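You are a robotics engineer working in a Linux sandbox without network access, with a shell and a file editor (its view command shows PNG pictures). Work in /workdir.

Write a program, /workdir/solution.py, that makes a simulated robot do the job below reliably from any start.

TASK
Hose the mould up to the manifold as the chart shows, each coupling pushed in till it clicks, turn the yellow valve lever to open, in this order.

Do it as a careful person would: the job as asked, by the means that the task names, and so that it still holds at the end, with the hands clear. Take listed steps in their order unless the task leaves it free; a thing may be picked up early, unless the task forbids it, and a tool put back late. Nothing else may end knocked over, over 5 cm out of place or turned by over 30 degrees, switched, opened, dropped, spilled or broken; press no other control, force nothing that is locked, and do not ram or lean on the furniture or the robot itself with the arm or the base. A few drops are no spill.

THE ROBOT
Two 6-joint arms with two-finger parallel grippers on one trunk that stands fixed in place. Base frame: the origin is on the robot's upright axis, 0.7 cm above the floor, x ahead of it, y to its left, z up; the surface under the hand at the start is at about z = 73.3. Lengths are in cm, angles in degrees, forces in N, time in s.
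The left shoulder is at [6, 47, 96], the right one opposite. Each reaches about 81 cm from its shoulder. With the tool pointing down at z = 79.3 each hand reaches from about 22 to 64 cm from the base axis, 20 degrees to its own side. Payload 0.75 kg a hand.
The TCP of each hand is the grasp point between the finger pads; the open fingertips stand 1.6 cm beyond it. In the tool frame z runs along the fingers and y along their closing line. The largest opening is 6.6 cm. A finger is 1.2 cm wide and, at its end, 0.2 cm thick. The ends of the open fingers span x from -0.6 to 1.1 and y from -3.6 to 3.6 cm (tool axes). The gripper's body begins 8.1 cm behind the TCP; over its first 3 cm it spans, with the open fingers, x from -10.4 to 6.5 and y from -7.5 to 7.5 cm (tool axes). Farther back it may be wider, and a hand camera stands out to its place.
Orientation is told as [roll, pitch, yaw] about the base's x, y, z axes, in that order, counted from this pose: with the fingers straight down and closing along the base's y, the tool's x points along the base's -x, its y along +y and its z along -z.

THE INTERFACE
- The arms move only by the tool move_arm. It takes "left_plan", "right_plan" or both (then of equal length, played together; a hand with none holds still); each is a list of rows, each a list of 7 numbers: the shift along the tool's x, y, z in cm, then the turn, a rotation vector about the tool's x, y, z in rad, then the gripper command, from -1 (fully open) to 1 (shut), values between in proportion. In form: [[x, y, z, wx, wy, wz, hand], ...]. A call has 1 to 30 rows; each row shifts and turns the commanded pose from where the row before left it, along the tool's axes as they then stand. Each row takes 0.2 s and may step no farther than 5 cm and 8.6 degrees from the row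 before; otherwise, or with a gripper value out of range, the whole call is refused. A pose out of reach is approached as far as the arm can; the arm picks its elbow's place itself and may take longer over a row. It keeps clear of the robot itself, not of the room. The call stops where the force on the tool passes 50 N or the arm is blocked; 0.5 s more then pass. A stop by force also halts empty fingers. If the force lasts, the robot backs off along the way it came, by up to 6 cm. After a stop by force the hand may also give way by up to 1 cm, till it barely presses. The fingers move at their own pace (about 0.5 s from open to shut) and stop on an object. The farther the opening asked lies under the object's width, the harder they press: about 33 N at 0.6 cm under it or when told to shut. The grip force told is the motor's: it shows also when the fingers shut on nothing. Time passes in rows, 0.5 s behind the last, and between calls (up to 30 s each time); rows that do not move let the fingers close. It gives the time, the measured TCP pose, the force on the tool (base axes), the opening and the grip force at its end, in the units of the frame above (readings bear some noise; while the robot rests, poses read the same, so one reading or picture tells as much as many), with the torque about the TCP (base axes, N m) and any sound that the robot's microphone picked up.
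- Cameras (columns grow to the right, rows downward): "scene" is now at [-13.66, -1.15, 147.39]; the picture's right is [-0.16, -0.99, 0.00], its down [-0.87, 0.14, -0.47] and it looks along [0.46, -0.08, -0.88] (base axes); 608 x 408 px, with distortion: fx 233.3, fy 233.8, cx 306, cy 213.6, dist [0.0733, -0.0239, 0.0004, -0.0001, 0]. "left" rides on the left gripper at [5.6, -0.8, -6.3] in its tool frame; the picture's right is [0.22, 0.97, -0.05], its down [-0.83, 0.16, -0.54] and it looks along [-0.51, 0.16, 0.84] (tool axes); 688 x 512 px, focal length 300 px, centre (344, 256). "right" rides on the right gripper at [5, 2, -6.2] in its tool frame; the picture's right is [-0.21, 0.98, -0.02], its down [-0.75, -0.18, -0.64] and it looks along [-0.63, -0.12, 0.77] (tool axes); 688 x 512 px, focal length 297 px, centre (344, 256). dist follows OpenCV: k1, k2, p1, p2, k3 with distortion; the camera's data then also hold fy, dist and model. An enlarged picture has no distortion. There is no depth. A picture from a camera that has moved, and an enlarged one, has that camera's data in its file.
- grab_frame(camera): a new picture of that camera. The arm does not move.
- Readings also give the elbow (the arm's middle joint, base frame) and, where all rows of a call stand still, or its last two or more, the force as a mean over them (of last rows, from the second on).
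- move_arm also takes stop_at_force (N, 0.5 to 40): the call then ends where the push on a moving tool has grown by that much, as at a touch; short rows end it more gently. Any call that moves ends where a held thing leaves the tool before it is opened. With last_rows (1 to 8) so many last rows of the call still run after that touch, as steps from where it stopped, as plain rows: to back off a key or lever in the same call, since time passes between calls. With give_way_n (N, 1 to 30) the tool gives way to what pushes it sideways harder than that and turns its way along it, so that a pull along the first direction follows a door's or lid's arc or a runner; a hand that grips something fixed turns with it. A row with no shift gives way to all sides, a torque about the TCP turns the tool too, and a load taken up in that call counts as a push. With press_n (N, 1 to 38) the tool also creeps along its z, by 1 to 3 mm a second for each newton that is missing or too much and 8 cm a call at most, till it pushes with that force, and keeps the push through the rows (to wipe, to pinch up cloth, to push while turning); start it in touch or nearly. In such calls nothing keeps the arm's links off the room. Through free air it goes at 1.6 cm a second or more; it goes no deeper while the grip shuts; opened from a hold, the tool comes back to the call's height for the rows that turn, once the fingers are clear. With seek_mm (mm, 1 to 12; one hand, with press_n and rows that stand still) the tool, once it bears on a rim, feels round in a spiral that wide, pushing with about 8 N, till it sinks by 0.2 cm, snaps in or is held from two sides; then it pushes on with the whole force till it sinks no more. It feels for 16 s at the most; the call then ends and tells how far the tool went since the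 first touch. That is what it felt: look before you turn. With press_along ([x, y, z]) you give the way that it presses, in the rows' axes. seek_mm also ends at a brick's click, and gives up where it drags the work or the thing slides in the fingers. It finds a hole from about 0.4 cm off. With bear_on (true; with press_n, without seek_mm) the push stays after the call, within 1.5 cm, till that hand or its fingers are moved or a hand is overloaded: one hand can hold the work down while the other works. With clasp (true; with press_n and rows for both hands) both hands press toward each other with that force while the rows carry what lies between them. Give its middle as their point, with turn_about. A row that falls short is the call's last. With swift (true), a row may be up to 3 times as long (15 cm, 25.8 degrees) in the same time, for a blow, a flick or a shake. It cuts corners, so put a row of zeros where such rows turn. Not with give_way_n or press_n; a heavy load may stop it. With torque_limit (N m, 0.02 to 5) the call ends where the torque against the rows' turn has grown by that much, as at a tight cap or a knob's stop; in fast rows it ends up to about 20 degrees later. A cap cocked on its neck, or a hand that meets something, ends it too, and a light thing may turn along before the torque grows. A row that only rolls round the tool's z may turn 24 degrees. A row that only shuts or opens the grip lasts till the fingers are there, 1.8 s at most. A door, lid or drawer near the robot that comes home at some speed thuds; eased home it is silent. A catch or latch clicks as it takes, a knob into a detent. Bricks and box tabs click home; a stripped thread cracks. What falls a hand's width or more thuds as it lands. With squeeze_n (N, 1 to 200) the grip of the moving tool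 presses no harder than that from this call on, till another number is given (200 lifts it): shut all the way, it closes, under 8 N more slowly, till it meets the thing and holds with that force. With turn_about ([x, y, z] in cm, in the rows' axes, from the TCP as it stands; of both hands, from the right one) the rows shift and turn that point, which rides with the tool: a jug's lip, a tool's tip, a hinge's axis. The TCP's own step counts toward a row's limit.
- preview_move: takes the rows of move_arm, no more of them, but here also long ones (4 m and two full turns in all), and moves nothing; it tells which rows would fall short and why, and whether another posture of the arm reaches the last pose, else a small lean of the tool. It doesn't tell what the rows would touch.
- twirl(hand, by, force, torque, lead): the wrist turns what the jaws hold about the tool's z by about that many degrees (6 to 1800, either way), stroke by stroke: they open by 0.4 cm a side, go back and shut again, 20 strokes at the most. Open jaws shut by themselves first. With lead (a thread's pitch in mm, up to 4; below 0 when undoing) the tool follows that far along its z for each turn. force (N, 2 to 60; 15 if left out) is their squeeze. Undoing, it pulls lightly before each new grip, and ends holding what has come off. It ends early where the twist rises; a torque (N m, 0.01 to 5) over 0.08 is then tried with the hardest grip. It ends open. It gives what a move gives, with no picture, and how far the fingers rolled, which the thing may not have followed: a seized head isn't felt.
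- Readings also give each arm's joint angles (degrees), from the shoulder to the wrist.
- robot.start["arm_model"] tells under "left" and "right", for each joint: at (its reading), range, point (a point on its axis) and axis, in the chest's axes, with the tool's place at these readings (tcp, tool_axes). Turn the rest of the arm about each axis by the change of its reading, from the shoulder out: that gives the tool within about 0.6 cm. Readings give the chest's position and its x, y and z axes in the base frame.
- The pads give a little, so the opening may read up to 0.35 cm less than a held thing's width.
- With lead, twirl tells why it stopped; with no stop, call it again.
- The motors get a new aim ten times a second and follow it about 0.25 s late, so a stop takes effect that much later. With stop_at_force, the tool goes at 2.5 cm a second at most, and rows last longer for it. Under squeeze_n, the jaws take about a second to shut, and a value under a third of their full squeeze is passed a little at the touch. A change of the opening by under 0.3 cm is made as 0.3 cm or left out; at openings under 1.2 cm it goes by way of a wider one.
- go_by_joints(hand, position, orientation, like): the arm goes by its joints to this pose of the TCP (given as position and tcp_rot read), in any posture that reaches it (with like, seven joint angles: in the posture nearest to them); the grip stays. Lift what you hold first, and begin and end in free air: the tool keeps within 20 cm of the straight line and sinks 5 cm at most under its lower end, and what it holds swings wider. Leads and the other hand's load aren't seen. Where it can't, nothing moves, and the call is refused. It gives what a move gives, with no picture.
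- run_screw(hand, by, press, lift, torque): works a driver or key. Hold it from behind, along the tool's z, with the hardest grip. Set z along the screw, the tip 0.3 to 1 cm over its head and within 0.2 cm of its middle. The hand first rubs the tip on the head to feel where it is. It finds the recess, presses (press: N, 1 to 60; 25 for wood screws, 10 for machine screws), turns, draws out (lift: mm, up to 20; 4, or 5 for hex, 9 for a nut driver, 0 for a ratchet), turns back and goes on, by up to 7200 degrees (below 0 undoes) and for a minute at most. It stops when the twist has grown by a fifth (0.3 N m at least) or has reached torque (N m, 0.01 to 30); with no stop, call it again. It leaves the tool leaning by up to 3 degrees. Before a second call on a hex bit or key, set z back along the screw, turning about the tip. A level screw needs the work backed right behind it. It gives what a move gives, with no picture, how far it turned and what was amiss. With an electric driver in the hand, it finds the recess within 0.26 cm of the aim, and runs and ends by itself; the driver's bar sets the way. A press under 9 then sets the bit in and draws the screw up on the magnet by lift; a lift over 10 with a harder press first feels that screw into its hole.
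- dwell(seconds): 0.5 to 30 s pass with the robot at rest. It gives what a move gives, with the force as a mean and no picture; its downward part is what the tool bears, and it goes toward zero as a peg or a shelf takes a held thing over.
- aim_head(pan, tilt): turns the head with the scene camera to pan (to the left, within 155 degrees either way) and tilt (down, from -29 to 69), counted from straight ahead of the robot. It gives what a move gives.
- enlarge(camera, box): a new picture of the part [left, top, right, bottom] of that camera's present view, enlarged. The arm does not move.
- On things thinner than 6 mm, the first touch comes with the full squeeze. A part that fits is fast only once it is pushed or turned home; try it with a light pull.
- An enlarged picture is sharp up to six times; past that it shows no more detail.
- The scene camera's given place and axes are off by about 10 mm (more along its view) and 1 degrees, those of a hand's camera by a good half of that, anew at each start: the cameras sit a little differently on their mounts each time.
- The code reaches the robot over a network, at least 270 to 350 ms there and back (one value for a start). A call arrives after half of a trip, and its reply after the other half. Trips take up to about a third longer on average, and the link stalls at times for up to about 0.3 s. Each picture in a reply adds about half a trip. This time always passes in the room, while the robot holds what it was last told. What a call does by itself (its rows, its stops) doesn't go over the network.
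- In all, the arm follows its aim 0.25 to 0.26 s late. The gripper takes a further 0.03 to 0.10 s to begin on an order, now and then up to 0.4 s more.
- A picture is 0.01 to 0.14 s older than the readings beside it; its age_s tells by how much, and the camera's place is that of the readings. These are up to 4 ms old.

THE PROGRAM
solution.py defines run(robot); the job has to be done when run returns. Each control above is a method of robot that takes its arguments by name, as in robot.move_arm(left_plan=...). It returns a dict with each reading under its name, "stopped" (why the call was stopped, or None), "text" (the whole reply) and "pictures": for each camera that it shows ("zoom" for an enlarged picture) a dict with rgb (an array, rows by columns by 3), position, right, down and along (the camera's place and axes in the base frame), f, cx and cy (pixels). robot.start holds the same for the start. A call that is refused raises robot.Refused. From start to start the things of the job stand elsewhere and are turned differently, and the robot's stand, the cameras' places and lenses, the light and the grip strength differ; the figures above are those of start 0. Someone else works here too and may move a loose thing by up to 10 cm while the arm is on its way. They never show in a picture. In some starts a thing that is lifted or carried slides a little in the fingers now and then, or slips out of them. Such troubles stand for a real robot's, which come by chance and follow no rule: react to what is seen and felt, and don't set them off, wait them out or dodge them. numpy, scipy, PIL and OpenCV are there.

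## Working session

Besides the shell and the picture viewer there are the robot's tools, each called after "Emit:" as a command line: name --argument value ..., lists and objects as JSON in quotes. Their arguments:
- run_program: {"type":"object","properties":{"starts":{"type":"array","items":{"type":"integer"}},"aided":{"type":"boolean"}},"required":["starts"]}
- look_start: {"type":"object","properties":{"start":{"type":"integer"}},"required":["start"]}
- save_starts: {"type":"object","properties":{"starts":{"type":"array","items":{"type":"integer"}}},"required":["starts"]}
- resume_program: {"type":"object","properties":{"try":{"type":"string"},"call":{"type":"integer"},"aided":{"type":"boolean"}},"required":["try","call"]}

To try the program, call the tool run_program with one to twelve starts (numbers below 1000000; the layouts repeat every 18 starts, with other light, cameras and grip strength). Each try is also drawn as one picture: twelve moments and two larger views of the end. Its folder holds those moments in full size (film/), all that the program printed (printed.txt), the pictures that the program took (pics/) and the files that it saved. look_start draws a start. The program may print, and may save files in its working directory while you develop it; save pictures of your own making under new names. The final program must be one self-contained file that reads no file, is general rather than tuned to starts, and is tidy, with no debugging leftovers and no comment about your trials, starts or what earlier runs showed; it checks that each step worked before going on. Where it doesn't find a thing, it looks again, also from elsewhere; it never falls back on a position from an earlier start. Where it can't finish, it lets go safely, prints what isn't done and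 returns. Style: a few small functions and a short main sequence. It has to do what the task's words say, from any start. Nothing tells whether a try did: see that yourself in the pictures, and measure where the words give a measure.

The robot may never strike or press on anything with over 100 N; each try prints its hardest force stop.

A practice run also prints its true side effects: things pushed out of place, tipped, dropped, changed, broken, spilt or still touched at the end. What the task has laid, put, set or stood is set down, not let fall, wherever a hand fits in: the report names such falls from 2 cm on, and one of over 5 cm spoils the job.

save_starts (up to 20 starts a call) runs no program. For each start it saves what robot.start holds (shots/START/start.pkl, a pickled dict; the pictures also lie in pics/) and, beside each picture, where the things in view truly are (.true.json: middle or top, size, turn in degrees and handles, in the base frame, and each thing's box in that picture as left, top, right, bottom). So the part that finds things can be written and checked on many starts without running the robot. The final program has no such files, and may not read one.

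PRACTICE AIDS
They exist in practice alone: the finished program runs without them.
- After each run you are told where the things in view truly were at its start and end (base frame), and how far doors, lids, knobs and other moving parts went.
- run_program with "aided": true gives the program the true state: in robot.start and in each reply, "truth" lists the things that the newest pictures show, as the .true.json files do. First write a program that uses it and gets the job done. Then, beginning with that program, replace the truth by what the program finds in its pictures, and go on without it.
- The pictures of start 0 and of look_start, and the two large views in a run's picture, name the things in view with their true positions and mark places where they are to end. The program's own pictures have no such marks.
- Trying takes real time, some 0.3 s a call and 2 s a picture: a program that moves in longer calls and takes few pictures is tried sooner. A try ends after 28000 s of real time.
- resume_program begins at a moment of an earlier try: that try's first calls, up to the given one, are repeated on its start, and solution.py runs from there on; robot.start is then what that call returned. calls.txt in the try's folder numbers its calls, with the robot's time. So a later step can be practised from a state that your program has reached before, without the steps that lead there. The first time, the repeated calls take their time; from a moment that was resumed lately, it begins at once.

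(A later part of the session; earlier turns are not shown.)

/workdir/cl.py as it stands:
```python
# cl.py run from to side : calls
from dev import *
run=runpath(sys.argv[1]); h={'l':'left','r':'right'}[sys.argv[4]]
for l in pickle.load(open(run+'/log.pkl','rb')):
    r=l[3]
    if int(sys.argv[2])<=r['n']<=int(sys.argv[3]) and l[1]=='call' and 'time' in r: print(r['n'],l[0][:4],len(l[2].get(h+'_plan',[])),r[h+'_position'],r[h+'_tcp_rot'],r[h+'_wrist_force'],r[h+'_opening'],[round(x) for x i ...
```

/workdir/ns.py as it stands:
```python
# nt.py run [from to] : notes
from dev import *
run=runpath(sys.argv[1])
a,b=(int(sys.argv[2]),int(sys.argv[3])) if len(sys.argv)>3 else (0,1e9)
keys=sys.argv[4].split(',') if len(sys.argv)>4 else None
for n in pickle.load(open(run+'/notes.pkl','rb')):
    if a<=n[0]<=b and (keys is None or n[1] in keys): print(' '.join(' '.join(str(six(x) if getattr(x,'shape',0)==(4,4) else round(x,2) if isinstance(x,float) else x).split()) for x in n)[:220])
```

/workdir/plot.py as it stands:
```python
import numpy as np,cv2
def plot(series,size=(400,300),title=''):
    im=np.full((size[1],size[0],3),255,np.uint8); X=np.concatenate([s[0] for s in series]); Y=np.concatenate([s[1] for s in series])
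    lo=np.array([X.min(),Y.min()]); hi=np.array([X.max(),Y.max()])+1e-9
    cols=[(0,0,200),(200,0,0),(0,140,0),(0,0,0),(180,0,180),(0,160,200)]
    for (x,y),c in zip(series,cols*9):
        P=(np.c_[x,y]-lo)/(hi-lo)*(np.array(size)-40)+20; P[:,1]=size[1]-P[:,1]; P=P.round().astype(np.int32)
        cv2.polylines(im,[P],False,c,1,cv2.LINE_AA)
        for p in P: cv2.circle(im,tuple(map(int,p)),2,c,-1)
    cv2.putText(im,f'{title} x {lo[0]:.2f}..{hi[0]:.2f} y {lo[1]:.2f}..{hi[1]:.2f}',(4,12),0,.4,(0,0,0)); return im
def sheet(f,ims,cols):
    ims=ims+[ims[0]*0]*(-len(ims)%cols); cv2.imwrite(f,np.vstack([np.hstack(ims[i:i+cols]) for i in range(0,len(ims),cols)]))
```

Emit:
run_program --starts '[0,7,9,13,14,16]' --aided true

```text
start 0: the program ran to its end; ended at 639 s after 361 calls; force stops 6, the hardest at 53 N; side effects: none; picture: runs/028_start0/film.png
truly, at the start (base frame, cm): black hose middle [27.0, 6.3, 73.8]; black coupling middle [27.6, 19.1, 74.2], turned -30.0 degrees; black coupling middle [40.2, 8.0, 74.2], turned -58.0 degrees; red hose middle [38.7, -10.9, 73.8]; red coupling middle [49.1, -1.0, 74.2], turned -100.0 degrees; red coupling middle [51.1, -21.8, 74.2], turned -90.0 degrees; blue hose middle [31.9, -35.4, 73.8]; blue coupling middle [41.2, -28.0, 74.2], turned -95.0 degrees; blue coupling middle [43.7, -43.7, 74.2], turned -99.0 degrees; yellow valve lever middle [54.1, 10.2, 83.3], turned to 0.0 degrees (shut 0.0, open 90.0); steel mould middle [63.0, -14.8, 78.6], turned -66.0 degrees
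truly, at the end (base frame, cm): black hose middle [46.6, -22.9, 77.1]; black coupling middle [56.1, -20.9, 78.9], turned -68.0 degrees; black coupling middle [53.7, -15.9, 78.9], turned -64.0 degrees; red hose middle [48.7, -8.6, 79.4]; red coupling middle [49.6, 11.6, 78.9], turned -82.0 degrees; red coupling middle [58.4, -26.0, 78.9], turned -67.0 degrees; blue hose middle [40.8, -4.8, 77.6]; blue coupling middle [51.5, -10.7, 78.9], turned 114.0 degrees; blue coupling middle [50.1, 5.3, 78.8], turned 95.0 degrees; yellow valve lever middle [57.6, 9.0, 83.3], turned to 48.1 degrees (shut 0.0, open 90.0)
truly, parts that move: yellow valve lever turns from 0 (shut) to 90 (open) degrees: 0 at the start, 0 to 48.1 on the way, 48.1 at the end
the lever does not turn

start 7: the program ran to its end; ended at 632 s after 362 calls; force stops 5, the hardest at 50 N; side effects: none; picture: runs/028_start7/film.png
truly, at the start (base frame, cm): black hose middle [46.6, 13.4, 74.1]; black coupling middle [57.2, 16.6, 74.4], turned -102.0 degrees; black coupling middle [56.6, 7.3, 74.4], turned -96.0 degrees; red hose middle [27.1, -22.9, 74.0]; red coupling middle [32.0, -7.8, 74.4], turned -62.0 degrees; red coupling middle [42.3, -27.3, 74.4], turned -62.0 degrees; blue hose middle [25.0, -36.4, 74.2]; blue coupling middle [27.0, -23.3, 74.5], turned -43.0 degrees; blue coupling middle [39.2, -36.0, 74.4], turned -62.0 degrees; yellow valve lever middle [51.7, 0.0, 83.5], turned to 0.0 degrees (shut 0.0, open 90.0)
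truly, at the end (base frame, cm): black hose middle [50.5, -32.7, 78.4]; black coupling middle [56.0, -24.1, 79.1], turned 130.0 degrees; black coupling middle [59.4, -28.4, 79.1], turned 127.0 degrees; red hose middle [34.7, -10.4, 75.5]; red coupling middle [47.3, 1.8, 79.2], turned -87.0 degrees; red coupling middle [42.4, -26.8, 74.5], turned -116.0 degrees; blue hose middle [40.6, -15.2, 77.5]; blue coupling middle [47.5, -4.5, 79.2], turned -90.0 degrees; blue coupling middle [52.4, -19.7, 79.1], turned -52.0 degrees; yellow valve lever middle [51.7, 0.0, 83.5], turned to 0.0 degrees (shut 0.0, open 90.0); red tape gun middle [37.7, 73.6, 76.4], turned 6.0 degrees
truly, parts that move: yellow valve lever turns from 0 (shut) to 90 (open) degrees: 0 at the start, 0 to 0 on the way, 0 at the end
Port FLOW: the right arm was stopped.
Port FLOW: the coupling did not click in port FLOW.
Port FLOW: the coupling did not click in port FLOW.
Port FLOW: the coupling did not click in port FLOW.
Port FLOW: the coupling did not click in port FLOW.
Port FLOW: the coupling did not click in port FLOW.
no hose is in port FLOW, 4

start 9: the program ran to its end; ended at 717 s after 396 calls; force stops 6, the hardest at 51 N; side effects: none; picture: runs/028_start9/film.png
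truly, at the start (base frame, cm): black hose middle [37.5, 15.8, 75.5]; black coupling middle [47.1, 19.7, 75.5], turned -94.0 degrees; black coupling middle [48.7, 12.0, 75.5], turned -88.0 degrees; red hose middle [27.1, 3.5, 75.1]; red coupling middle [43.3, 9.1, 75.5], turned -107.0 degrees; red coupling middle [30.8, -12.4, 75.5], turned -124.0 degrees; blue hose middle [34.0, -24.1, 75.1]; blue coupling middle [48.2, -21.5, 75.5], turned -113.0 degrees; blue coupling middle [35.9, -39.2, 75.5], turned -147.0 degrees; yellow valve lever middle [55.1, 0.8, 84.5], turned to 0.0 degrees (shut 0.0, open 90.0); steel mould middle [64.5, -23.1, 79.9], turned -80.0 degrees
truly, at the end (base frame, cm): black hose middle [46.6, -26.6, 78.4]; black coupling middle [56.3, -27.4, 80.2], turned -81.0 degrees; black coupling middle [55.3, -21.9, 80.2], turned -79.0 degrees; red hose middle [47.2, -15.4, 80.2]; red coupling middle [50.9, 3.2, 80.2], turned -94.0 degrees; red coupling middle [57.3, -32.9, 80.2], turned -81.0 degrees; blue hose middle [42.1, -11.1, 78.0]; blue coupling middle [50.1, -3.2, 80.2], turned -94.0 degrees; blue coupling middle [54.4, -16.4, 80.2], turned -80.0 degrees; yellow valve lever middle [57.3, -0.1, 84.5], turned to 31.5 degrees (shut 0.0, open 90.0)
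truly, parts that move: yellow valve lever turns from 0 (shut) to 90 (open) degrees: 0 at the start, 0 to 31.5 on the way, 31.5 at the end
Port RETURN: the coupling did not click in port RETURN.
the lever does not turn

start 13: the program ran to its end; ended at 684 s after 395 calls; force stops 2, the hardest at 53 N; side effects: none; picture: runs/028_start13/film.png
truly, at the start (base frame, cm): black hose middle [30.4, 10.6, 74.3]; black coupling middle [40.0, 17.4, 74.7], turned -79.0 degrees; black coupling middle [41.4, 7.6, 74.7], turned -80.0 degrees; red hose middle [25.6, -14.3, 74.3]; red coupling middle [37.5, -6.9, 74.7], turned -113.0 degrees; red coupling middle [35.9, -26.7, 74.7], turned -98.0 degrees; blue hose middle [25.2, -39.4, 74.3]; blue coupling middle [38.6, -36.4, 74.7], turned -101.0 degrees; blue coupling middle [32.6, -46.0, 74.7], turned -86.0 degrees; yellow valve lever middle [50.2, -0.1, 83.7], turned to 0.0 degrees (shut 0.0, open 90.0); steel mould middle [51.8, -23.7, 79.1], turned -63.0 degrees
truly, at the end (base frame, cm): black hose middle [35.8, -32.8, 77.5]; black coupling middle [45.1, -30.2, 79.3], turned -65.0 degrees; black coupling middle [42.6, -25.3, 79.3], turned -62.0 degrees; red hose middle [40.6, -17.7, 80.1]; red coupling middle [45.9, 1.9, 79.4], turned -89.0 degrees; red coupling middle [47.8, -35.1, 79.4], turned -64.0 degrees; blue hose middle [33.5, -14.4, 79.6]; blue coupling middle [40.1, -20.2, 79.3], turned 117.0 degrees; blue coupling middle [45.8, -4.5, 79.4], turned -89.0 degrees; yellow valve lever middle [54.6, -4.6, 83.7], turned to 90.0 degrees (shut 0.0, open 90.0); red tape gun middle [39.5, 74.1, 76.7], turned 4.0 degrees
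truly, parts that move: yellow valve lever turns from 0 (shut) to 90 (open) degrees: 0 at the start, 0 to 90 on the way, 90 at the end
Port FLOW: the blue coupling is not where it was seen.
Port FLOW: the blue coupling is not where it was seen.
Port FLOW: the right arm was stopped.
Port FLOW: the right arm was stopped.

start 14: the program ran to its end; ended at 641 s after 343 calls; force stops 0; side effects: none; picture: runs/028_start14/film.png
truly, at the start (base frame, cm): black hose middle [24.6, 27.0, 74.4]; black coupling middle [37.3, 24.9, 74.7], turned -119.0 degrees; black coupling middle [28.0, 16.4, 74.7], turned -129.0 degrees; red hose middle [29.8, 0.3, 74.3]; red coupling middle [38.8, 15.5, 74.7], turned -61.0 degrees; red coupling middle [41.5, -6.0, 74.7], turned -57.0 degrees; blue hose middle [28.1, -35.2, 74.4]; blue coupling middle [38.8, -34.7, 74.7], turned -129.0 degrees; blue coupling middle [36.7, -44.6, 74.7], turned -108.0 degrees; yellow valve lever middle [49.3, 8.0, 83.8], turned to 0.0 degrees (shut 0.0, open 90.0); steel mould middle [55.0, -17.0, 79.1], turned -103.0 degrees
truly, at the end (base frame, cm): black hose middle [38.9, -18.8, 77.5]; black coupling middle [33.5, -9.0, 74.8], turned 3.0 degrees; black coupling middle [47.0, -12.3, 79.4], turned -104.0 degrees; red hose middle [35.9, -19.0, 74.3]; red coupling middle [38.8, -14.0, 74.7], turned -80.0 degrees; red coupling middle [41.3, -6.2, 74.7], turned 11.0 degrees; blue hose middle [28.1, -35.2, 74.4]; blue coupling middle [38.8, -34.7, 74.7], turned -129.0 degrees; blue coupling middle [36.7, -44.6, 74.7], turned -108.0 degrees; yellow valve lever middle [49.3, 8.0, 83.8], turned to 0.0 degrees (shut 0.0, open 90.0)
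truly, parts that move: yellow valve lever turns from 0 (shut) to 90 (open) degrees: 0 at the start, 0 to 0 on the way, 0 at the end
Port 3: the coupling does not go into port 3.
Port 3: the black coupling is not where it was seen.
Port 3: the black coupling is not where it was seen.
Port 3: the coupling does not go into port 3.
no hose is in port 3, RETURN, FLOW, 1, 4

start 16: the program ran to its end; ended at 674 s after 378 calls; force stops 6, the hardest at 50 N; side effects: none; picture: runs/028_start16/film.png
truly, at the start (base frame, cm): black hose middle [27.7, 9.9, 75.0]; black coupling middle [38.0, 16.2, 75.3], turned -81.0 degrees; black coupling middle [37.9, 7.2, 75.3], turned -74.0 degrees; red hose middle [31.1, -14.2, 74.9]; red coupling middle [39.3, -0.7, 75.3], turned -75.0 degrees; red coupling middle [44.9, -21.9, 75.3], turned -75.0 degrees; blue hose middle [31.3, -39.3, 75.0]; blue coupling middle [36.0, -27.6, 75.3], turned -53.0 degrees; blue coupling middle [40.9, -35.3, 75.3], turned -25.0 degrees; yellow valve lever middle [49.9, 4.7, 84.4], turned to 0.0 degrees (shut 0.0, open 90.0); steel mould middle [58.3, -20.1, 79.7], turned -105.0 degrees
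truly, at the end (base frame, cm): black hose middle [40.5, -15.5, 78.5]; black coupling middle [49.1, -20.4, 80.0], turned -106.0 degrees; black coupling middle [50.5, -15.1, 80.0], turned -104.0 degrees; red hose middle [36.9, -9.3, 78.7]; red coupling middle [45.5, 6.2, 80.0], turned -86.0 degrees; red coupling middle [47.6, -25.9, 80.1], turned -105.0 degrees; blue hose middle [38.8, -6.3, 77.6]; blue coupling middle [46.0, -0.2, 80.0], turned -85.0 degrees; blue coupling middle [51.9, -9.7, 80.0], turned -103.0 degrees; yellow valve lever middle [53.2, 3.6, 84.4], turned to 44.7 degrees (shut 0.0, open 90.0); red tape gun middle [31.5, 77.3, 77.3], turned 10.0 degrees
truly, parts that move: yellow valve lever turns from 0 (shut) to 90 (open) degrees: 0 at the start, 0 to 44.7 on the way, 44.7 at the end
Port 4: the red coupling was not gripped.
the lever does not turn
```

```bash
cd /workdir && python su.py 28; python ns.py 28.9 0 999 turn,lever,STOP | tail -n +1 | awk '/lever/{n++} n==1||n==2' | cut -c1-130; python ns.py 28.0 0 999 turn,lever,STOP | awk '/lever/{n++} n==1' | cut -c1-130
```

```text
028_start0 @46 2 r0.2 t28 F28 | @81 3 r1.0 t16 F24 | @113 RET l0.2 t28 F24 | @148 shift blue r t10 | @170 FLO l0.7 t16 F16 | @200 1 r0.8 t16 F24 | @232 TUG red r t22 op0.62 | @245 4 r1.0 t16 F28 | @286 lever [89, 57, 52, 48, 46, 42] STOP STOP STOP STOP STOP STOP
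028_start13 @40 shift black l t28 | @61 2 r0.8 t16 F28 | @96 TUG black r t10 op0.59 | @109 TUG black r t-2 op0.56 | @122 3 r0.7 t4 F24 | @154 RET r0.6 t16 F24 | @186 FLO r0.4 t22 FAIL is not where it was seen | @198 FLO r0.4 t22 FAIL is not where it was seen | @210 FLO r0.4 t22 STOP FAIL he right arm was stopped | @228 TUG blue r t4 op0.87 STOP FAIL he right arm was stopped | @241 FLO r0.3 t4 F20 | @278 TUG blue r t22 op0.59 | @291 1 r0.8 t16 F28 | @325 4 r0.6 t22 F28 | @360 lever [88, 85, -2] STOP STOP
028_start14 @48 shift black l t16 | @67 2 r1.0 t16 F16 | @97 TUG black r t22 op0.57 | @110 TUG black r t16 op0.56 | @123 TUG black r t10 op0.61 | @136 3 r1.0 t16 dn3 [ 0. -0.1 0.5] runs22/10 FAIL does not go into port 3 | @218 3 r1.0 t16 FAIL is not where it was seen | @240 3 r1.0 t16 FAIL is not where it was seen | @262 3 r1.0 t16 runs21/9 FAIL does not go into port 3
028_start16 @48 2 r0.5 t28 F20 | @79 3 r0.1 t28 F24 | @112 RET l0.8 t22 runs8/3 F24 | @157 FLO r0.5 t10 F24 | @189 1 r0.8 t16 F20 | @226 TUG red r t22 op0.65 | @239 4 r1.0 t16 op2.2 FAIL coupling was not gripped | @255 TUG red r t28 op0.65 | @268 4 r1.0 t16 F24 | @302 lever [87, 84, 82, 80, 64, 45] STOP STOP STOP STOP STOP STOP
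028_start7 @40 shift black l t28 | @61 2 r1.0 t16 F24 | @93 3 r0.9 t16 F24 | @125 RET r0.5 t16 F24 | @157 FLO r0.8 t16 F20 | @188 1 r1.0 t16 F20 | @220 TUG blue r t22 op0.0 LOSTFLOW STOP FAIL he right arm was stopped | @233 ? F44 STOP FAIL d not click in port FLOW | @258 ? F40 STOP FAIL d not click in port FLOW | @282 ? F52 STOP FAIL d not click in port FLOW | @309 ? F44 FAIL d not click in port FLOW | @334 ? F44 STOP FAIL d not click in port FLOW
028_start9 @40 shift black l t28 | @61 2 r1.0 t16 F24 | @95 3 r1.0 t16 F24 | @127 RET l0.6 t16 runs11/4 F16 FAIL not click in port RETURN | @182 RET l0.6 t16 F20 | @218 FLO r0.6 t16 F16 | @248 1 r1.0 t16 F24 | @280 4 r0.7 t4 F24 | @314 lever [87, 87, 87, 83, 75, 59] STOP STOP STOP STOP STOP STOP
315 lever 0.99 87.0
319 turn 87.0 0 1.47 [ 4.62 3.07 -0.57 -0.18 -43.49 -125.14] [-27.8, 25.7, 12.7]
320 turn 87.0 3.2 1.44 [ 4.6 3.04 -0.57 -0.36 -43.18 -124.95] [-23.1, 16.3, 14.8]
321 turn 87.0 6.32 1.44 [ 4.6 3.04 -0.57 -0.16 -43.19 -124.95] [-28.4, 20.1, 14.3]
322 turn 87.0 9.45 1.44 [ 4.59 3.04 -0.57 -0.07 -43.19 -124.96] [-28.1, 18.5, 13.8]
323 turn 87.0 12.58 1.43 [ 4.59 3.03 -0.57 -0.36 -43.28 -124.94] [-31.9, 18.9, 13.6]
324 turn 87.0 15.67 1.43 [ 4.57 3.03 -0.57 -0.27 -43.28 -124.95] [-32.1, 16.3, 15.3]
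325 turn 87.0 18.76 1.42 [ 4.58 3.02 -0.58 -0.27 -43.28 -124.95] [-36.5, 18.4, 15.3]
326 turn 87.0 21.81 1.42 [ 4.58 3.02 -0.58 -0.27 -43.28 -124.95] [-42.1, 23.7, 13.9]
327 STOP ['stopped in row 2 (left hand): the force on the tool passed its limit at 50 N (the readings are from after the stop); th
332 lever 0.99 87.0
336 turn 87.0 0 1.48 [ 4.7 3.08 -0.62 -0.43 -42.78 -124.77] [-30.9, 27.5, 13.8]
337 turn 87.0 3.23 1.47 [ 4.69 3.07 -0.62 -0.42 -42.58 -124.78] [-35.4, 28.0, 14.3]
338 turn 87.0 6.43 1.44 [ 4.67 3.04 -0.63 -0.42 -42.68 -124.88] [-26.2, 17.4, 17.4]
339 turn 87.0 9.56 1.44 [ 4.66 3.04 -0.63 -0.42 -42.68 -124.88] [-35.1, 23.6, 15.5]
340 turn 87.0 12.68 1.44 [ 4.66 3.04 -0.63 -0.42 -42.68 -124.78] [-33.7, 21.9, 16.5]
341 turn 87.0 15.8 1.44 [ 4.66 3.04 -0.63 -0.33 -42.68 -124.78] [-35.8, 19.4, 15.5]
342 turn 87.0 18.93 1.44 [ 4.65 3.04 -0.63 -0.33 -42.68 -124.78] [-39.9, 22.1, 14.7]
343 STOP ['stopped in row 2 (left hand): the force on the tool passed its limit at 51 N (the readings are from after the stop); th
287 lever 0.99 89.0
291 turn 89.0 0 0.44 [ 5.44 2.04 -0.49 0.58 -44.07 -133.1 ] [-8.5, 7.3, 2.6]
292 turn 81.0 0.12 0.54 [ 5.48 2.14 -0.62 -0.02 -44.08 -123.72] [-9.7, 7.1, 2.9]
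293 turn 73.0 0.52 1.06 [ 5.14 2.66 -0.64 0.09 -43.38 -115.79] [-22.5, 15.2, 8.7]
294 turn 65.0 2.5 1.09 [ 4.99 2.69 -0.66 0.29 -43.17 -107.78] [-29.5, 19.0, 10.9]
295 turn 57.0 4.57 0.9 [ 5.06 2.5 -0.64 0.51 -43.29 -98.87] [-25.9, 18.9, 9.5]
296 turn 49.0 6.08 0.91 [ 4.95 2.51 -0.67 0.54 -43.19 -90.57] [-30.1, 21.0, 10.3]
297 STOP ['stopped in row 3 (left hand): the force on the tool passed its limit at 50 N (the readings are from after the stop); th
```

```bash
cd /workdir && rm -f tmp/m.png; python cl.py 28.9 316 320 l; python cl.py 28.0 288 297 l; ls runs/028_start9/film runs/028_start0/film runs/028_start16/film | tr '\n' ' '; grep -E "^(319|327|336|343|296) " runs/028_start9/calls.txt; python - <<'E'
import cv2,glob,numpy as np
from plot import sheet
ims=[cv2.imread(f) for s in(9,16) for f in sorted(glob.glob(f'runs/028_start{s}/film/*.png'))[9:11]]
print(ims[0].shape)
sheet('tmp/m.png',[cv2.resize((255*(i[int(i.shape[0]*.12):int(i.shape[0]*.62),int(i.shape[1]*.15):int(i.shape[1]*.65)]/255)**.7).astype(np.uint8),(608,408),interpolation=cv2.INTER_CUBIC) for i in ims],2)
E
```

```text
316 move 23 [51.47, 1.89, 88.07] [2.4, -43.2, -48.2] [0.8, -1.0, 3.5] 0.0 [45, 39, 0, 77, 0, 21, -2] 
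317 move 6 [51.52, 1.8, 85.59] [2.3, -43.3, -48.1] [2.1, -0.5, 4.4] 0.0 [45, 41, 0, 78, 0, 18, -2] 
318 move 3 [51.71, 1.67, 84.24] [2.7, -43.8, -48.5] [-4.9, 3.2, 3.4] 0.0 [45, 43, 0, 78, -1, 16, -2] 
319 move 4 [51.87, 1.72, 84.05] [2.2, -42.7, -47.9] [-27.8, 25.7, 12.7] 0.0 [45, 43, 0, 77, 0, 17, -2] 
320 move 3 [51.89, 1.7, 84.05] [2.0, -42.4, -47.7] [-23.1, 16.3, 14.8] 0.0 [45, 44, 0, 76, 0, 18, -2] 
288 move 19 [50.48, 10.42, 87.4] [-1.1, -45.0, -38.4] [1.8, -2.3, 4.2] 0.0 [39, 28, 0, 99, 3, 8, -3] 
289 move 6 [50.52, 10.53, 85.09] [-1.4, -45.1, -37.7] [2.9, -0.9, 4.6] 0.0 [39, 31, 0, 99, 3, 4, -2] 
290 move 3 [50.67, 10.53, 83.95] [-0.9, -45.6, -38.1] [1.3, -0.1, 3.3] 0.0 [39, 33, 0, 100, 3, 2, -3] 
291 move 4 [51.76, 11.48, 83.53] [-0.8, -45.2, -36.7] [-8.5, 7.3, 2.6] 0.0 [38, 33, 0, 99, 1, 3, 0] 
292 move 3 [52.43, 11.83, 83.4] [-1.4, -45.2, -35.3] [-9.7, 7.1, 2.9] 0.0 [37, 34, 0, 98, 3, 3, -2] 
293 move 3 [52.64, 11.78, 83.38] [-1.3, -44.5, -35.4] [-22.5, 15.2, 8.7] 0.0 [37, 34, 0, 97, 3, 4, -2] 
294 move 3 [53.35, 11.82, 83.36] [-1.1, -44.3, -35.4] [-29.5, 19.0, 10.9] 0.0 [36, 35, 0, 95, 3, 6, -3] 
295 move 3 [54.31, 11.83, 83.37] [-1.0, -44.4, -34.5] [-25.9, 18.9, 9.5] 0.0 [36, 36, 0, 93, -1, 6, 2] 
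296 move 3 [55.02, 11.67, 83.34] [-1.0, -44.3, -34.2] [-30.1, 21.0, 10.3] 0.0 [36, 37, 0, 91, -1, 8, 2] 
297 move 3 [55.47, 11.52, 83.36] [-1.4, -43.6, -33.6] [2.0, -1.4, 3.3] 0.03 [36, 38, 0, 89, 0, 9, 2] stopped in row 3 (left hand): the force on the tool passed i
runs/028_start0/film: 00_0s.png 01_15s.png 02_42s.png 03_89s.png 04_119s.png 05_152s.png 06_193s.png 07_239s.png 08_306s.png 09_425s.png 10_525s.png 11_639s.png  runs/028_start16/film: 00_0s.png 01_13s.png 02_57s.png 03_87s.png 04_123s.png 05_153s.png 06_214s.png 07_265s.png 08_337s.png 09_415s.png 10_573s.png 11_674s.png  runs/028_start9/film: 00_0s.png 01_15s.png 02_59s.png 03_88s.png 04_128s.png 05_162s.png 06_232s.png 07_289s.png 08_401s.png 09_499s.png 10_654s.png 11_717s.png 296 530.2 s move_arm
319 569.5 s move_arm
327 581.1 s move_arm
336 601.0 s move_arm
343 611.3 s move_arm
(400, 640, 3)
```

View /workdir/tmp/m.png

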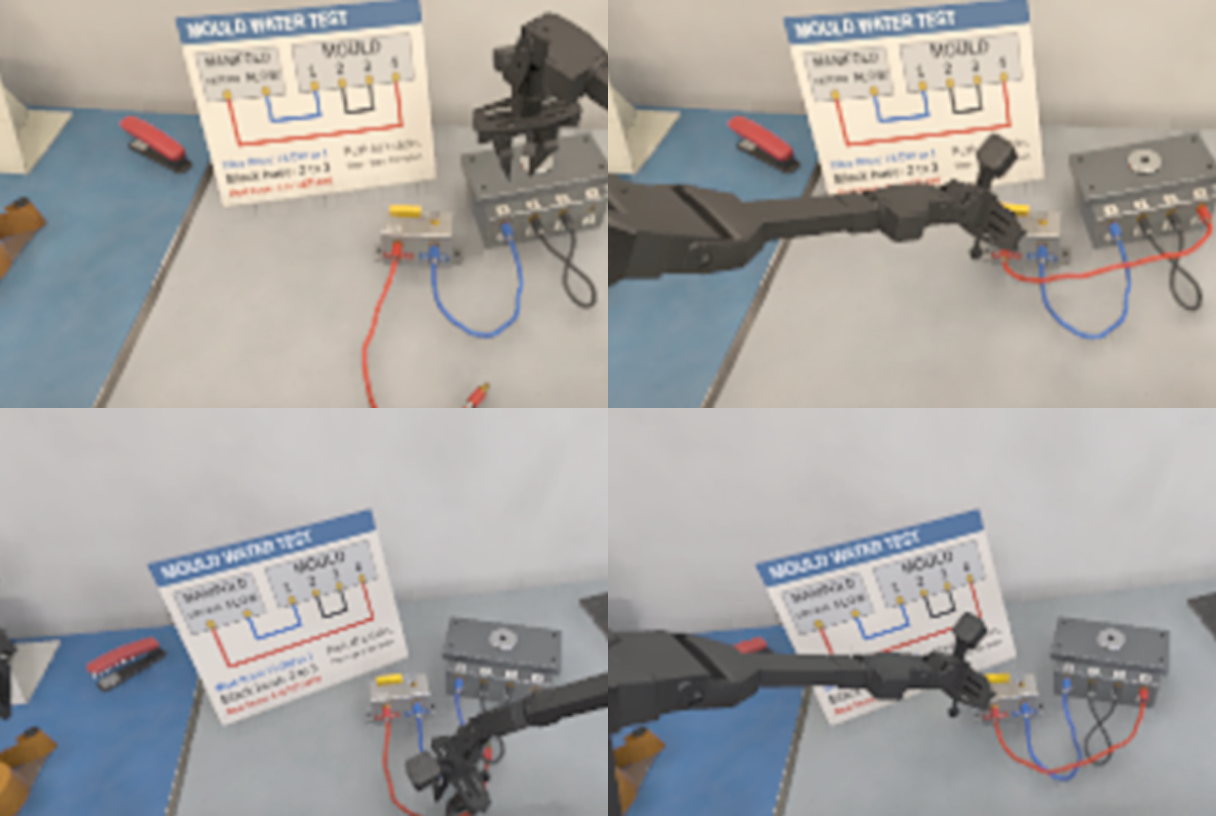

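```bash
cd /workdir && ls && wc -l src/* && cat src/a_geom.py src/b_view.py
```

```text
ba0.py
ba1.py
ba2.py
ba3.py
ba3b.py
ba3c.py
ba4.py
base.py
build.sh
cal.py
cl.py
dev.py
devwrap.py
e1.py
e10.py
e2.py
e3.py
e4.py
e5.py
e6.py
e7.py
e8.py
e9.py
idk.py
jl.py
jl2.py
kin.py
m1.py
m2.py
m3.py
m4.py
mont.py
ns.py
pics
plot.py
pv.py
runs
shots
solution.py
src
st.py
start0
su.py
sub.py
sv.py
t1.py
t10.py
t11.py
t12.py
t13.py
t14.py
t15.py
t16.py
t17.py
t2.py
t3.py
t4.py
t5.py
t6.py
t7.py
t8.py
t9.py
tab.py
tmp
   90 src/a_geom.py
  148 src/b_view.py
  112 src/c_models.py
  161 src/d_find.py
  158 src/e_arm.py
  136 src/f_bench.py
  153 src/g_plan.py
  395 src/h_work.py
 1353 total
"""Hose the mould up to the manifold as the chart shows, then open the valve.

Lengths are in cm, poses are 4x4 matrices. A block's frame lies in the middle of its
row of ports, with x into the ports and z up. A coupling's frame lies in the middle
of its sleeve, with x toward its tip.
"""
from collections import Counter, namedtuple
from contextlib import suppress
from copy import copy
from functools import partial
from itertools import chain, combinations, product
from operator import itemgetter

import cv2
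import numpy as np
from numpy.linalg import inv, norm
from scipy import ndimage
from scipy.optimize import least_squares
from scipy.sparse.csgraph import dijkstra
from scipy.spatial import KDTree
from scipy.spatial.transform import Rotation


class Failed(Exception):
    """A step did not work."""


class Stopped(Failed):
    """A move ended early."""


# ---------------------------------------------------------------- geometry

FLAT = np.array([1, 1, 0])


def frame(position=(0, 0, 0), roll=0, pitch=0, yaw=0):
    pose = np.eye(4)
    pose[:3, :3] = Rotation.from_euler("xyz", [roll, pitch, yaw], degrees=True).as_matrix()
    pose[:3, 3] = position
    return pose


def twist(step):
    """The pose made of a shift and a rotation vector."""
    pose = np.eye(4)
    pose[:3, :3] = cv2.Rodrigues(np.asarray(step[3:], float))[0]
    pose[:3, 3] = step[:3]
    return pose


def untwist(pose):
    return np.r_[pose[:3, 3], Rotation.from_matrix(pose[:3, :3]).as_rotvec()]


def steps(poses):
    return np.array([untwist(inv(before) @ after) for before, after in zip(poses, poses[1:])])


def place(pose, points):
    return np.asarray(points, float) @ pose[:3, :3].T + pose[:3, 3]


def raised(pose, height):
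    return frame((0, 0, height)) @ pose


def unit(vectors):
    return vectors / (norm(vectors, axis=-1, keepdims=True) + 1e-9)


def distance(points, others):
    """How far each point is from the nearest of the others."""
    return KDTree(np.reshape(others, (-1, 3))).query(points)[0]


def heading(pose):
    return np.degrees(np.arctan2(pose[1, 0], pose[0, 0]))


def wrap(degrees):
    return (degrees + 180) % 360 - 180


def pointing(position, axis):
    """The frame at `position` with x along `axis` and y level."""
    x, y, z = unit(np.asarray(axis, float))
    return frame(position, 0, -np.degrees(np.arcsin(z)), np.degrees(np.arctan2(y, x)))


# ---------------------------------------------------------------- pictures

CHANNELS = {"brass": (0.3, 0.7, -1), "red": (1, -1, 0), "blue": (-1, 0, 1),
            "white": (0.3, 0.5, 0.2), "black": (-0.3, -0.5, -0.2)}

# Points on a thing's edges, the directions along and out of them, and the colour inside.
Outline = namedtuple("Outline", "points along outward colours")


class View:
    """A white-balanced picture with the pose of its camera."""

    def __init__(self, picture):
        rgb = np.asarray(picture["rgb"], np.float32)
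        sample = rgb[::4, ::4].reshape(-1, 3)
        sample = sample[(sample.min(1) > 55) & (sample.max(1) < 245)]
        sample = sample[np.ptp(sample, axis=1) < 0.3 * sample.max(1)]
        if len(sample) > 100:
            rgb = rgb / np.median(sample / sample.mean(1, keepdims=True), axis=0)
        self.rgb = rgb
        self.size = np.array(rgb.shape[1::-1])
        self.hidden = np.zeros(rgb.shape[:2], np.uint8)
        self.f, self.centre = picture["f"], np.array([picture["cx"], picture["cy"]])
        self.pose = np.eye(4)
        self.pose[:3] = np.transpose([picture[k] for k in ("right", "down", "along", "position")])

    def project(self, points):
        local = (np.asarray(points) - self.pose[:3, 3]) @ self.pose[:3, :3]
        return local[..., :2] / np.maximum(local[..., 2:], 0.1) * self.f + self.centre - 0.5

    def rays(self, pixels):
        flat = (np.asarray(pixels) + 0.5 - self.centre) / self.f
        return unit(np.concatenate([flat, np.ones_like(flat[..., :1])], -1) @ self.pose[:3, :3].T)

    def on_level(self, pixels, z):
        rays = self.rays(pixels)
        return self.pose[:3, 3] + rays * (z - self.pose[2, 3]) / np.minimum(rays[..., 2:], -1e-3)

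    def scale(self, point):
        """Pixels to the cm at that point."""
        return self.f / max((point - self.pose[:3, 3]) @ self.pose[:3, 2], 1)

    def shows(self, pixels, margin=2):
        return np.all((pixels > margin) & (pixels < self.size - 1 - margin), axis=-1)

    def hide(self, points):
        """Leave out the part of the picture that a body with these corners covers."""
        cv2.fillConvexPoly(self.hidden, cv2.convexHull(np.int32(self.project(points))), 1)

    def sample(self, pixels, image=None):
        image = self.rgb if image is None else image
        if image.ndim == 3:
            return np.stack([self.sample(pixels, image[..., i]) for i in range(3)], -1)
        return ndimage.map_coordinates(image, [pixels[..., 1], pixels[..., 0]], order=1,
                                       mode="nearest")


def join(outlines):
    return Outline(*(np.concatenate(field) for field in zip(*outlines)))


def circle(middle, radius, colour, outward=1, axes=(1, 2), count=28):
    turn = np.linspace(0, 2 * np.pi, count, endpoint=False)
    plane = np.eye(3)[list(axes)]
    spokes = np.c_[np.cos(turn), np.sin(turn)] @ plane
    along = np.c_[-np.sin(turn), np.cos(turn)] @ plane
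    return Outline(middle + radius * spokes, along, outward * spokes, np.full(count, colour))


def line(start, end, outward, colour, count=8):
    along = np.subtract(end, start)
    return Outline(start + np.linspace(0.1, 0.9, count)[:, None] * along,
                   np.tile(unit(along), (count, 1)), np.tile(outward, (count, 1)),
                   np.full(count, colour))


def rectangle(middle, size, colour, axes=(1, 2)):
    a, b = np.eye(3)[list(axes)] * np.reshape(size, (2, 1)) / 2
    return join(line(middle + side - half, middle + side + half, unit(side), colour)
                for side, half in ((a, b), (-a, b), (b, a), (-b, a)))


def has_colour(rgb, colour):
    red, green, blue = np.moveaxis(rgb, -1, 0)
    top = rgb.max(-1) + 12
    if colour == "brass":
        return (green - blue > 0.2 * top) & (red > green) & (green - blue > 0.8 * (red - green))
    if colour == "red":
        return (red - green > 0.3 * top) & (green - blue < 0.45 * (red - green))
    if colour == "blue":
        return (blue - red > 0.3 * top) & (blue - green > 0.14 * top)
    return np.ptp(rgb, axis=-1) < 0.25 * top


def find_edges(view, pose, outline, reach):
    """Search across the outline; give the points found, their normals and pixels."""
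    pixels = view.project(place(pose, outline.points))
    along, outward = (view.project(place(pose, outline.points + 0.02 * way)) - pixels
                      for way in (outline.along, outline.outward))
    normals = unit(along[:, ::-1] * [1, -1])
    normals *= np.sign(np.sum(normals * outward, axis=1, keepdims=True))
    across = np.arange(-np.ceil(reach) - 3, np.ceil(reach) + 3.1, 0.5)
    probes = pixels[:, None] + across[:, None] * normals[:, None]
    rgb = view.sample(probes)
    level = np.einsum("nsc,nc->ns", rgb, np.array([CHANNELS[c] for c in outline.colours]))
    fall = -ndimage.gaussian_filter1d(level, 2, axis=1, order=1, mode="nearest") * 2
    inside = np.roll(rgb, 4, axis=1)
    fits = (fall >= np.roll(fall, 1, 1)) & (fall > np.roll(fall, -1, 1)) & (abs(across) <= reach)
    fits &= (fall > 1.5 + 0.035 * inside.max(-1)) & (view.sample(probes, view.hidden) == 0)
    for colour in set(outline.colours):
        fits[outline.colours == colour] &= has_colour(inside[outline.colours == colour], colour)
    best = np.argmax(fits * fall * (1 - 0.5 * (across / reach) ** 2), axis=1)
    rows = np.flatnonzero(fits.any(1) & view.shows(pixels, 4))
    before, peak, after = (fall[rows, best[rows] + k] for k in (-1, 0, 1))
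    offset = across[best[rows]] + 0.25 * (before - after) / (before - 2 * peak + after)
    return rows, normals[rows], pixels[rows] + offset[:, None] * normals[rows]


def fit(view, pose, outline, reach, slack):
    """Move `pose` till the outline lies on the picture's edges.

    `outline` may be a function of the camera's place in the thing's frame; `reach` is how
    far the search begins, and `slack` how far (cm, degrees) each freedom may be off
    `pose`. Gives the pose and, for each outline point in sight, whether an edge lies on it.
    """
    prior, step = pose, np.zeros(6)
    stiffness = 4 / np.r_[slack[:3], np.radians(slack[3:])] ** 2
    first = max(2.0, reach * view.scale(pose[:3, 3]))
    for span in [*np.geomspace(first, 2, 6), 2]:
        edges = outline(place(inv(pose), view.pose[:3, 3])) if callable(outline) else outline
        rows, normals, pixels = find_edges(view, pose, edges, span)

        def misses(step):
            shown = view.project(place(prior @ twist(step), edges.points[rows]))
            return np.sum((shown - pixels) * normals, axis=1)

        slope = np.transpose([misses(step + d) - misses(step) for d in 1e-4 * np.eye(6)]) * 1e4
        for _ in range(6):
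            miss = misses(step)
            weighted = slope.T / ((0.3 * span) ** 2 + miss ** 2)
            step = step - np.linalg.solve(weighted @ slope + np.diag(stiffness),
                                          weighted @ miss + stiffness * step)
        pose = prior @ twist(step)
    hits = np.zeros(len(edges.points), bool)
    hits[rows] = abs(misses(step)) < 1.2
    return pose, hits[view.sample(view.project(place(pose, edges.points)), view.hidden) == 0]
```

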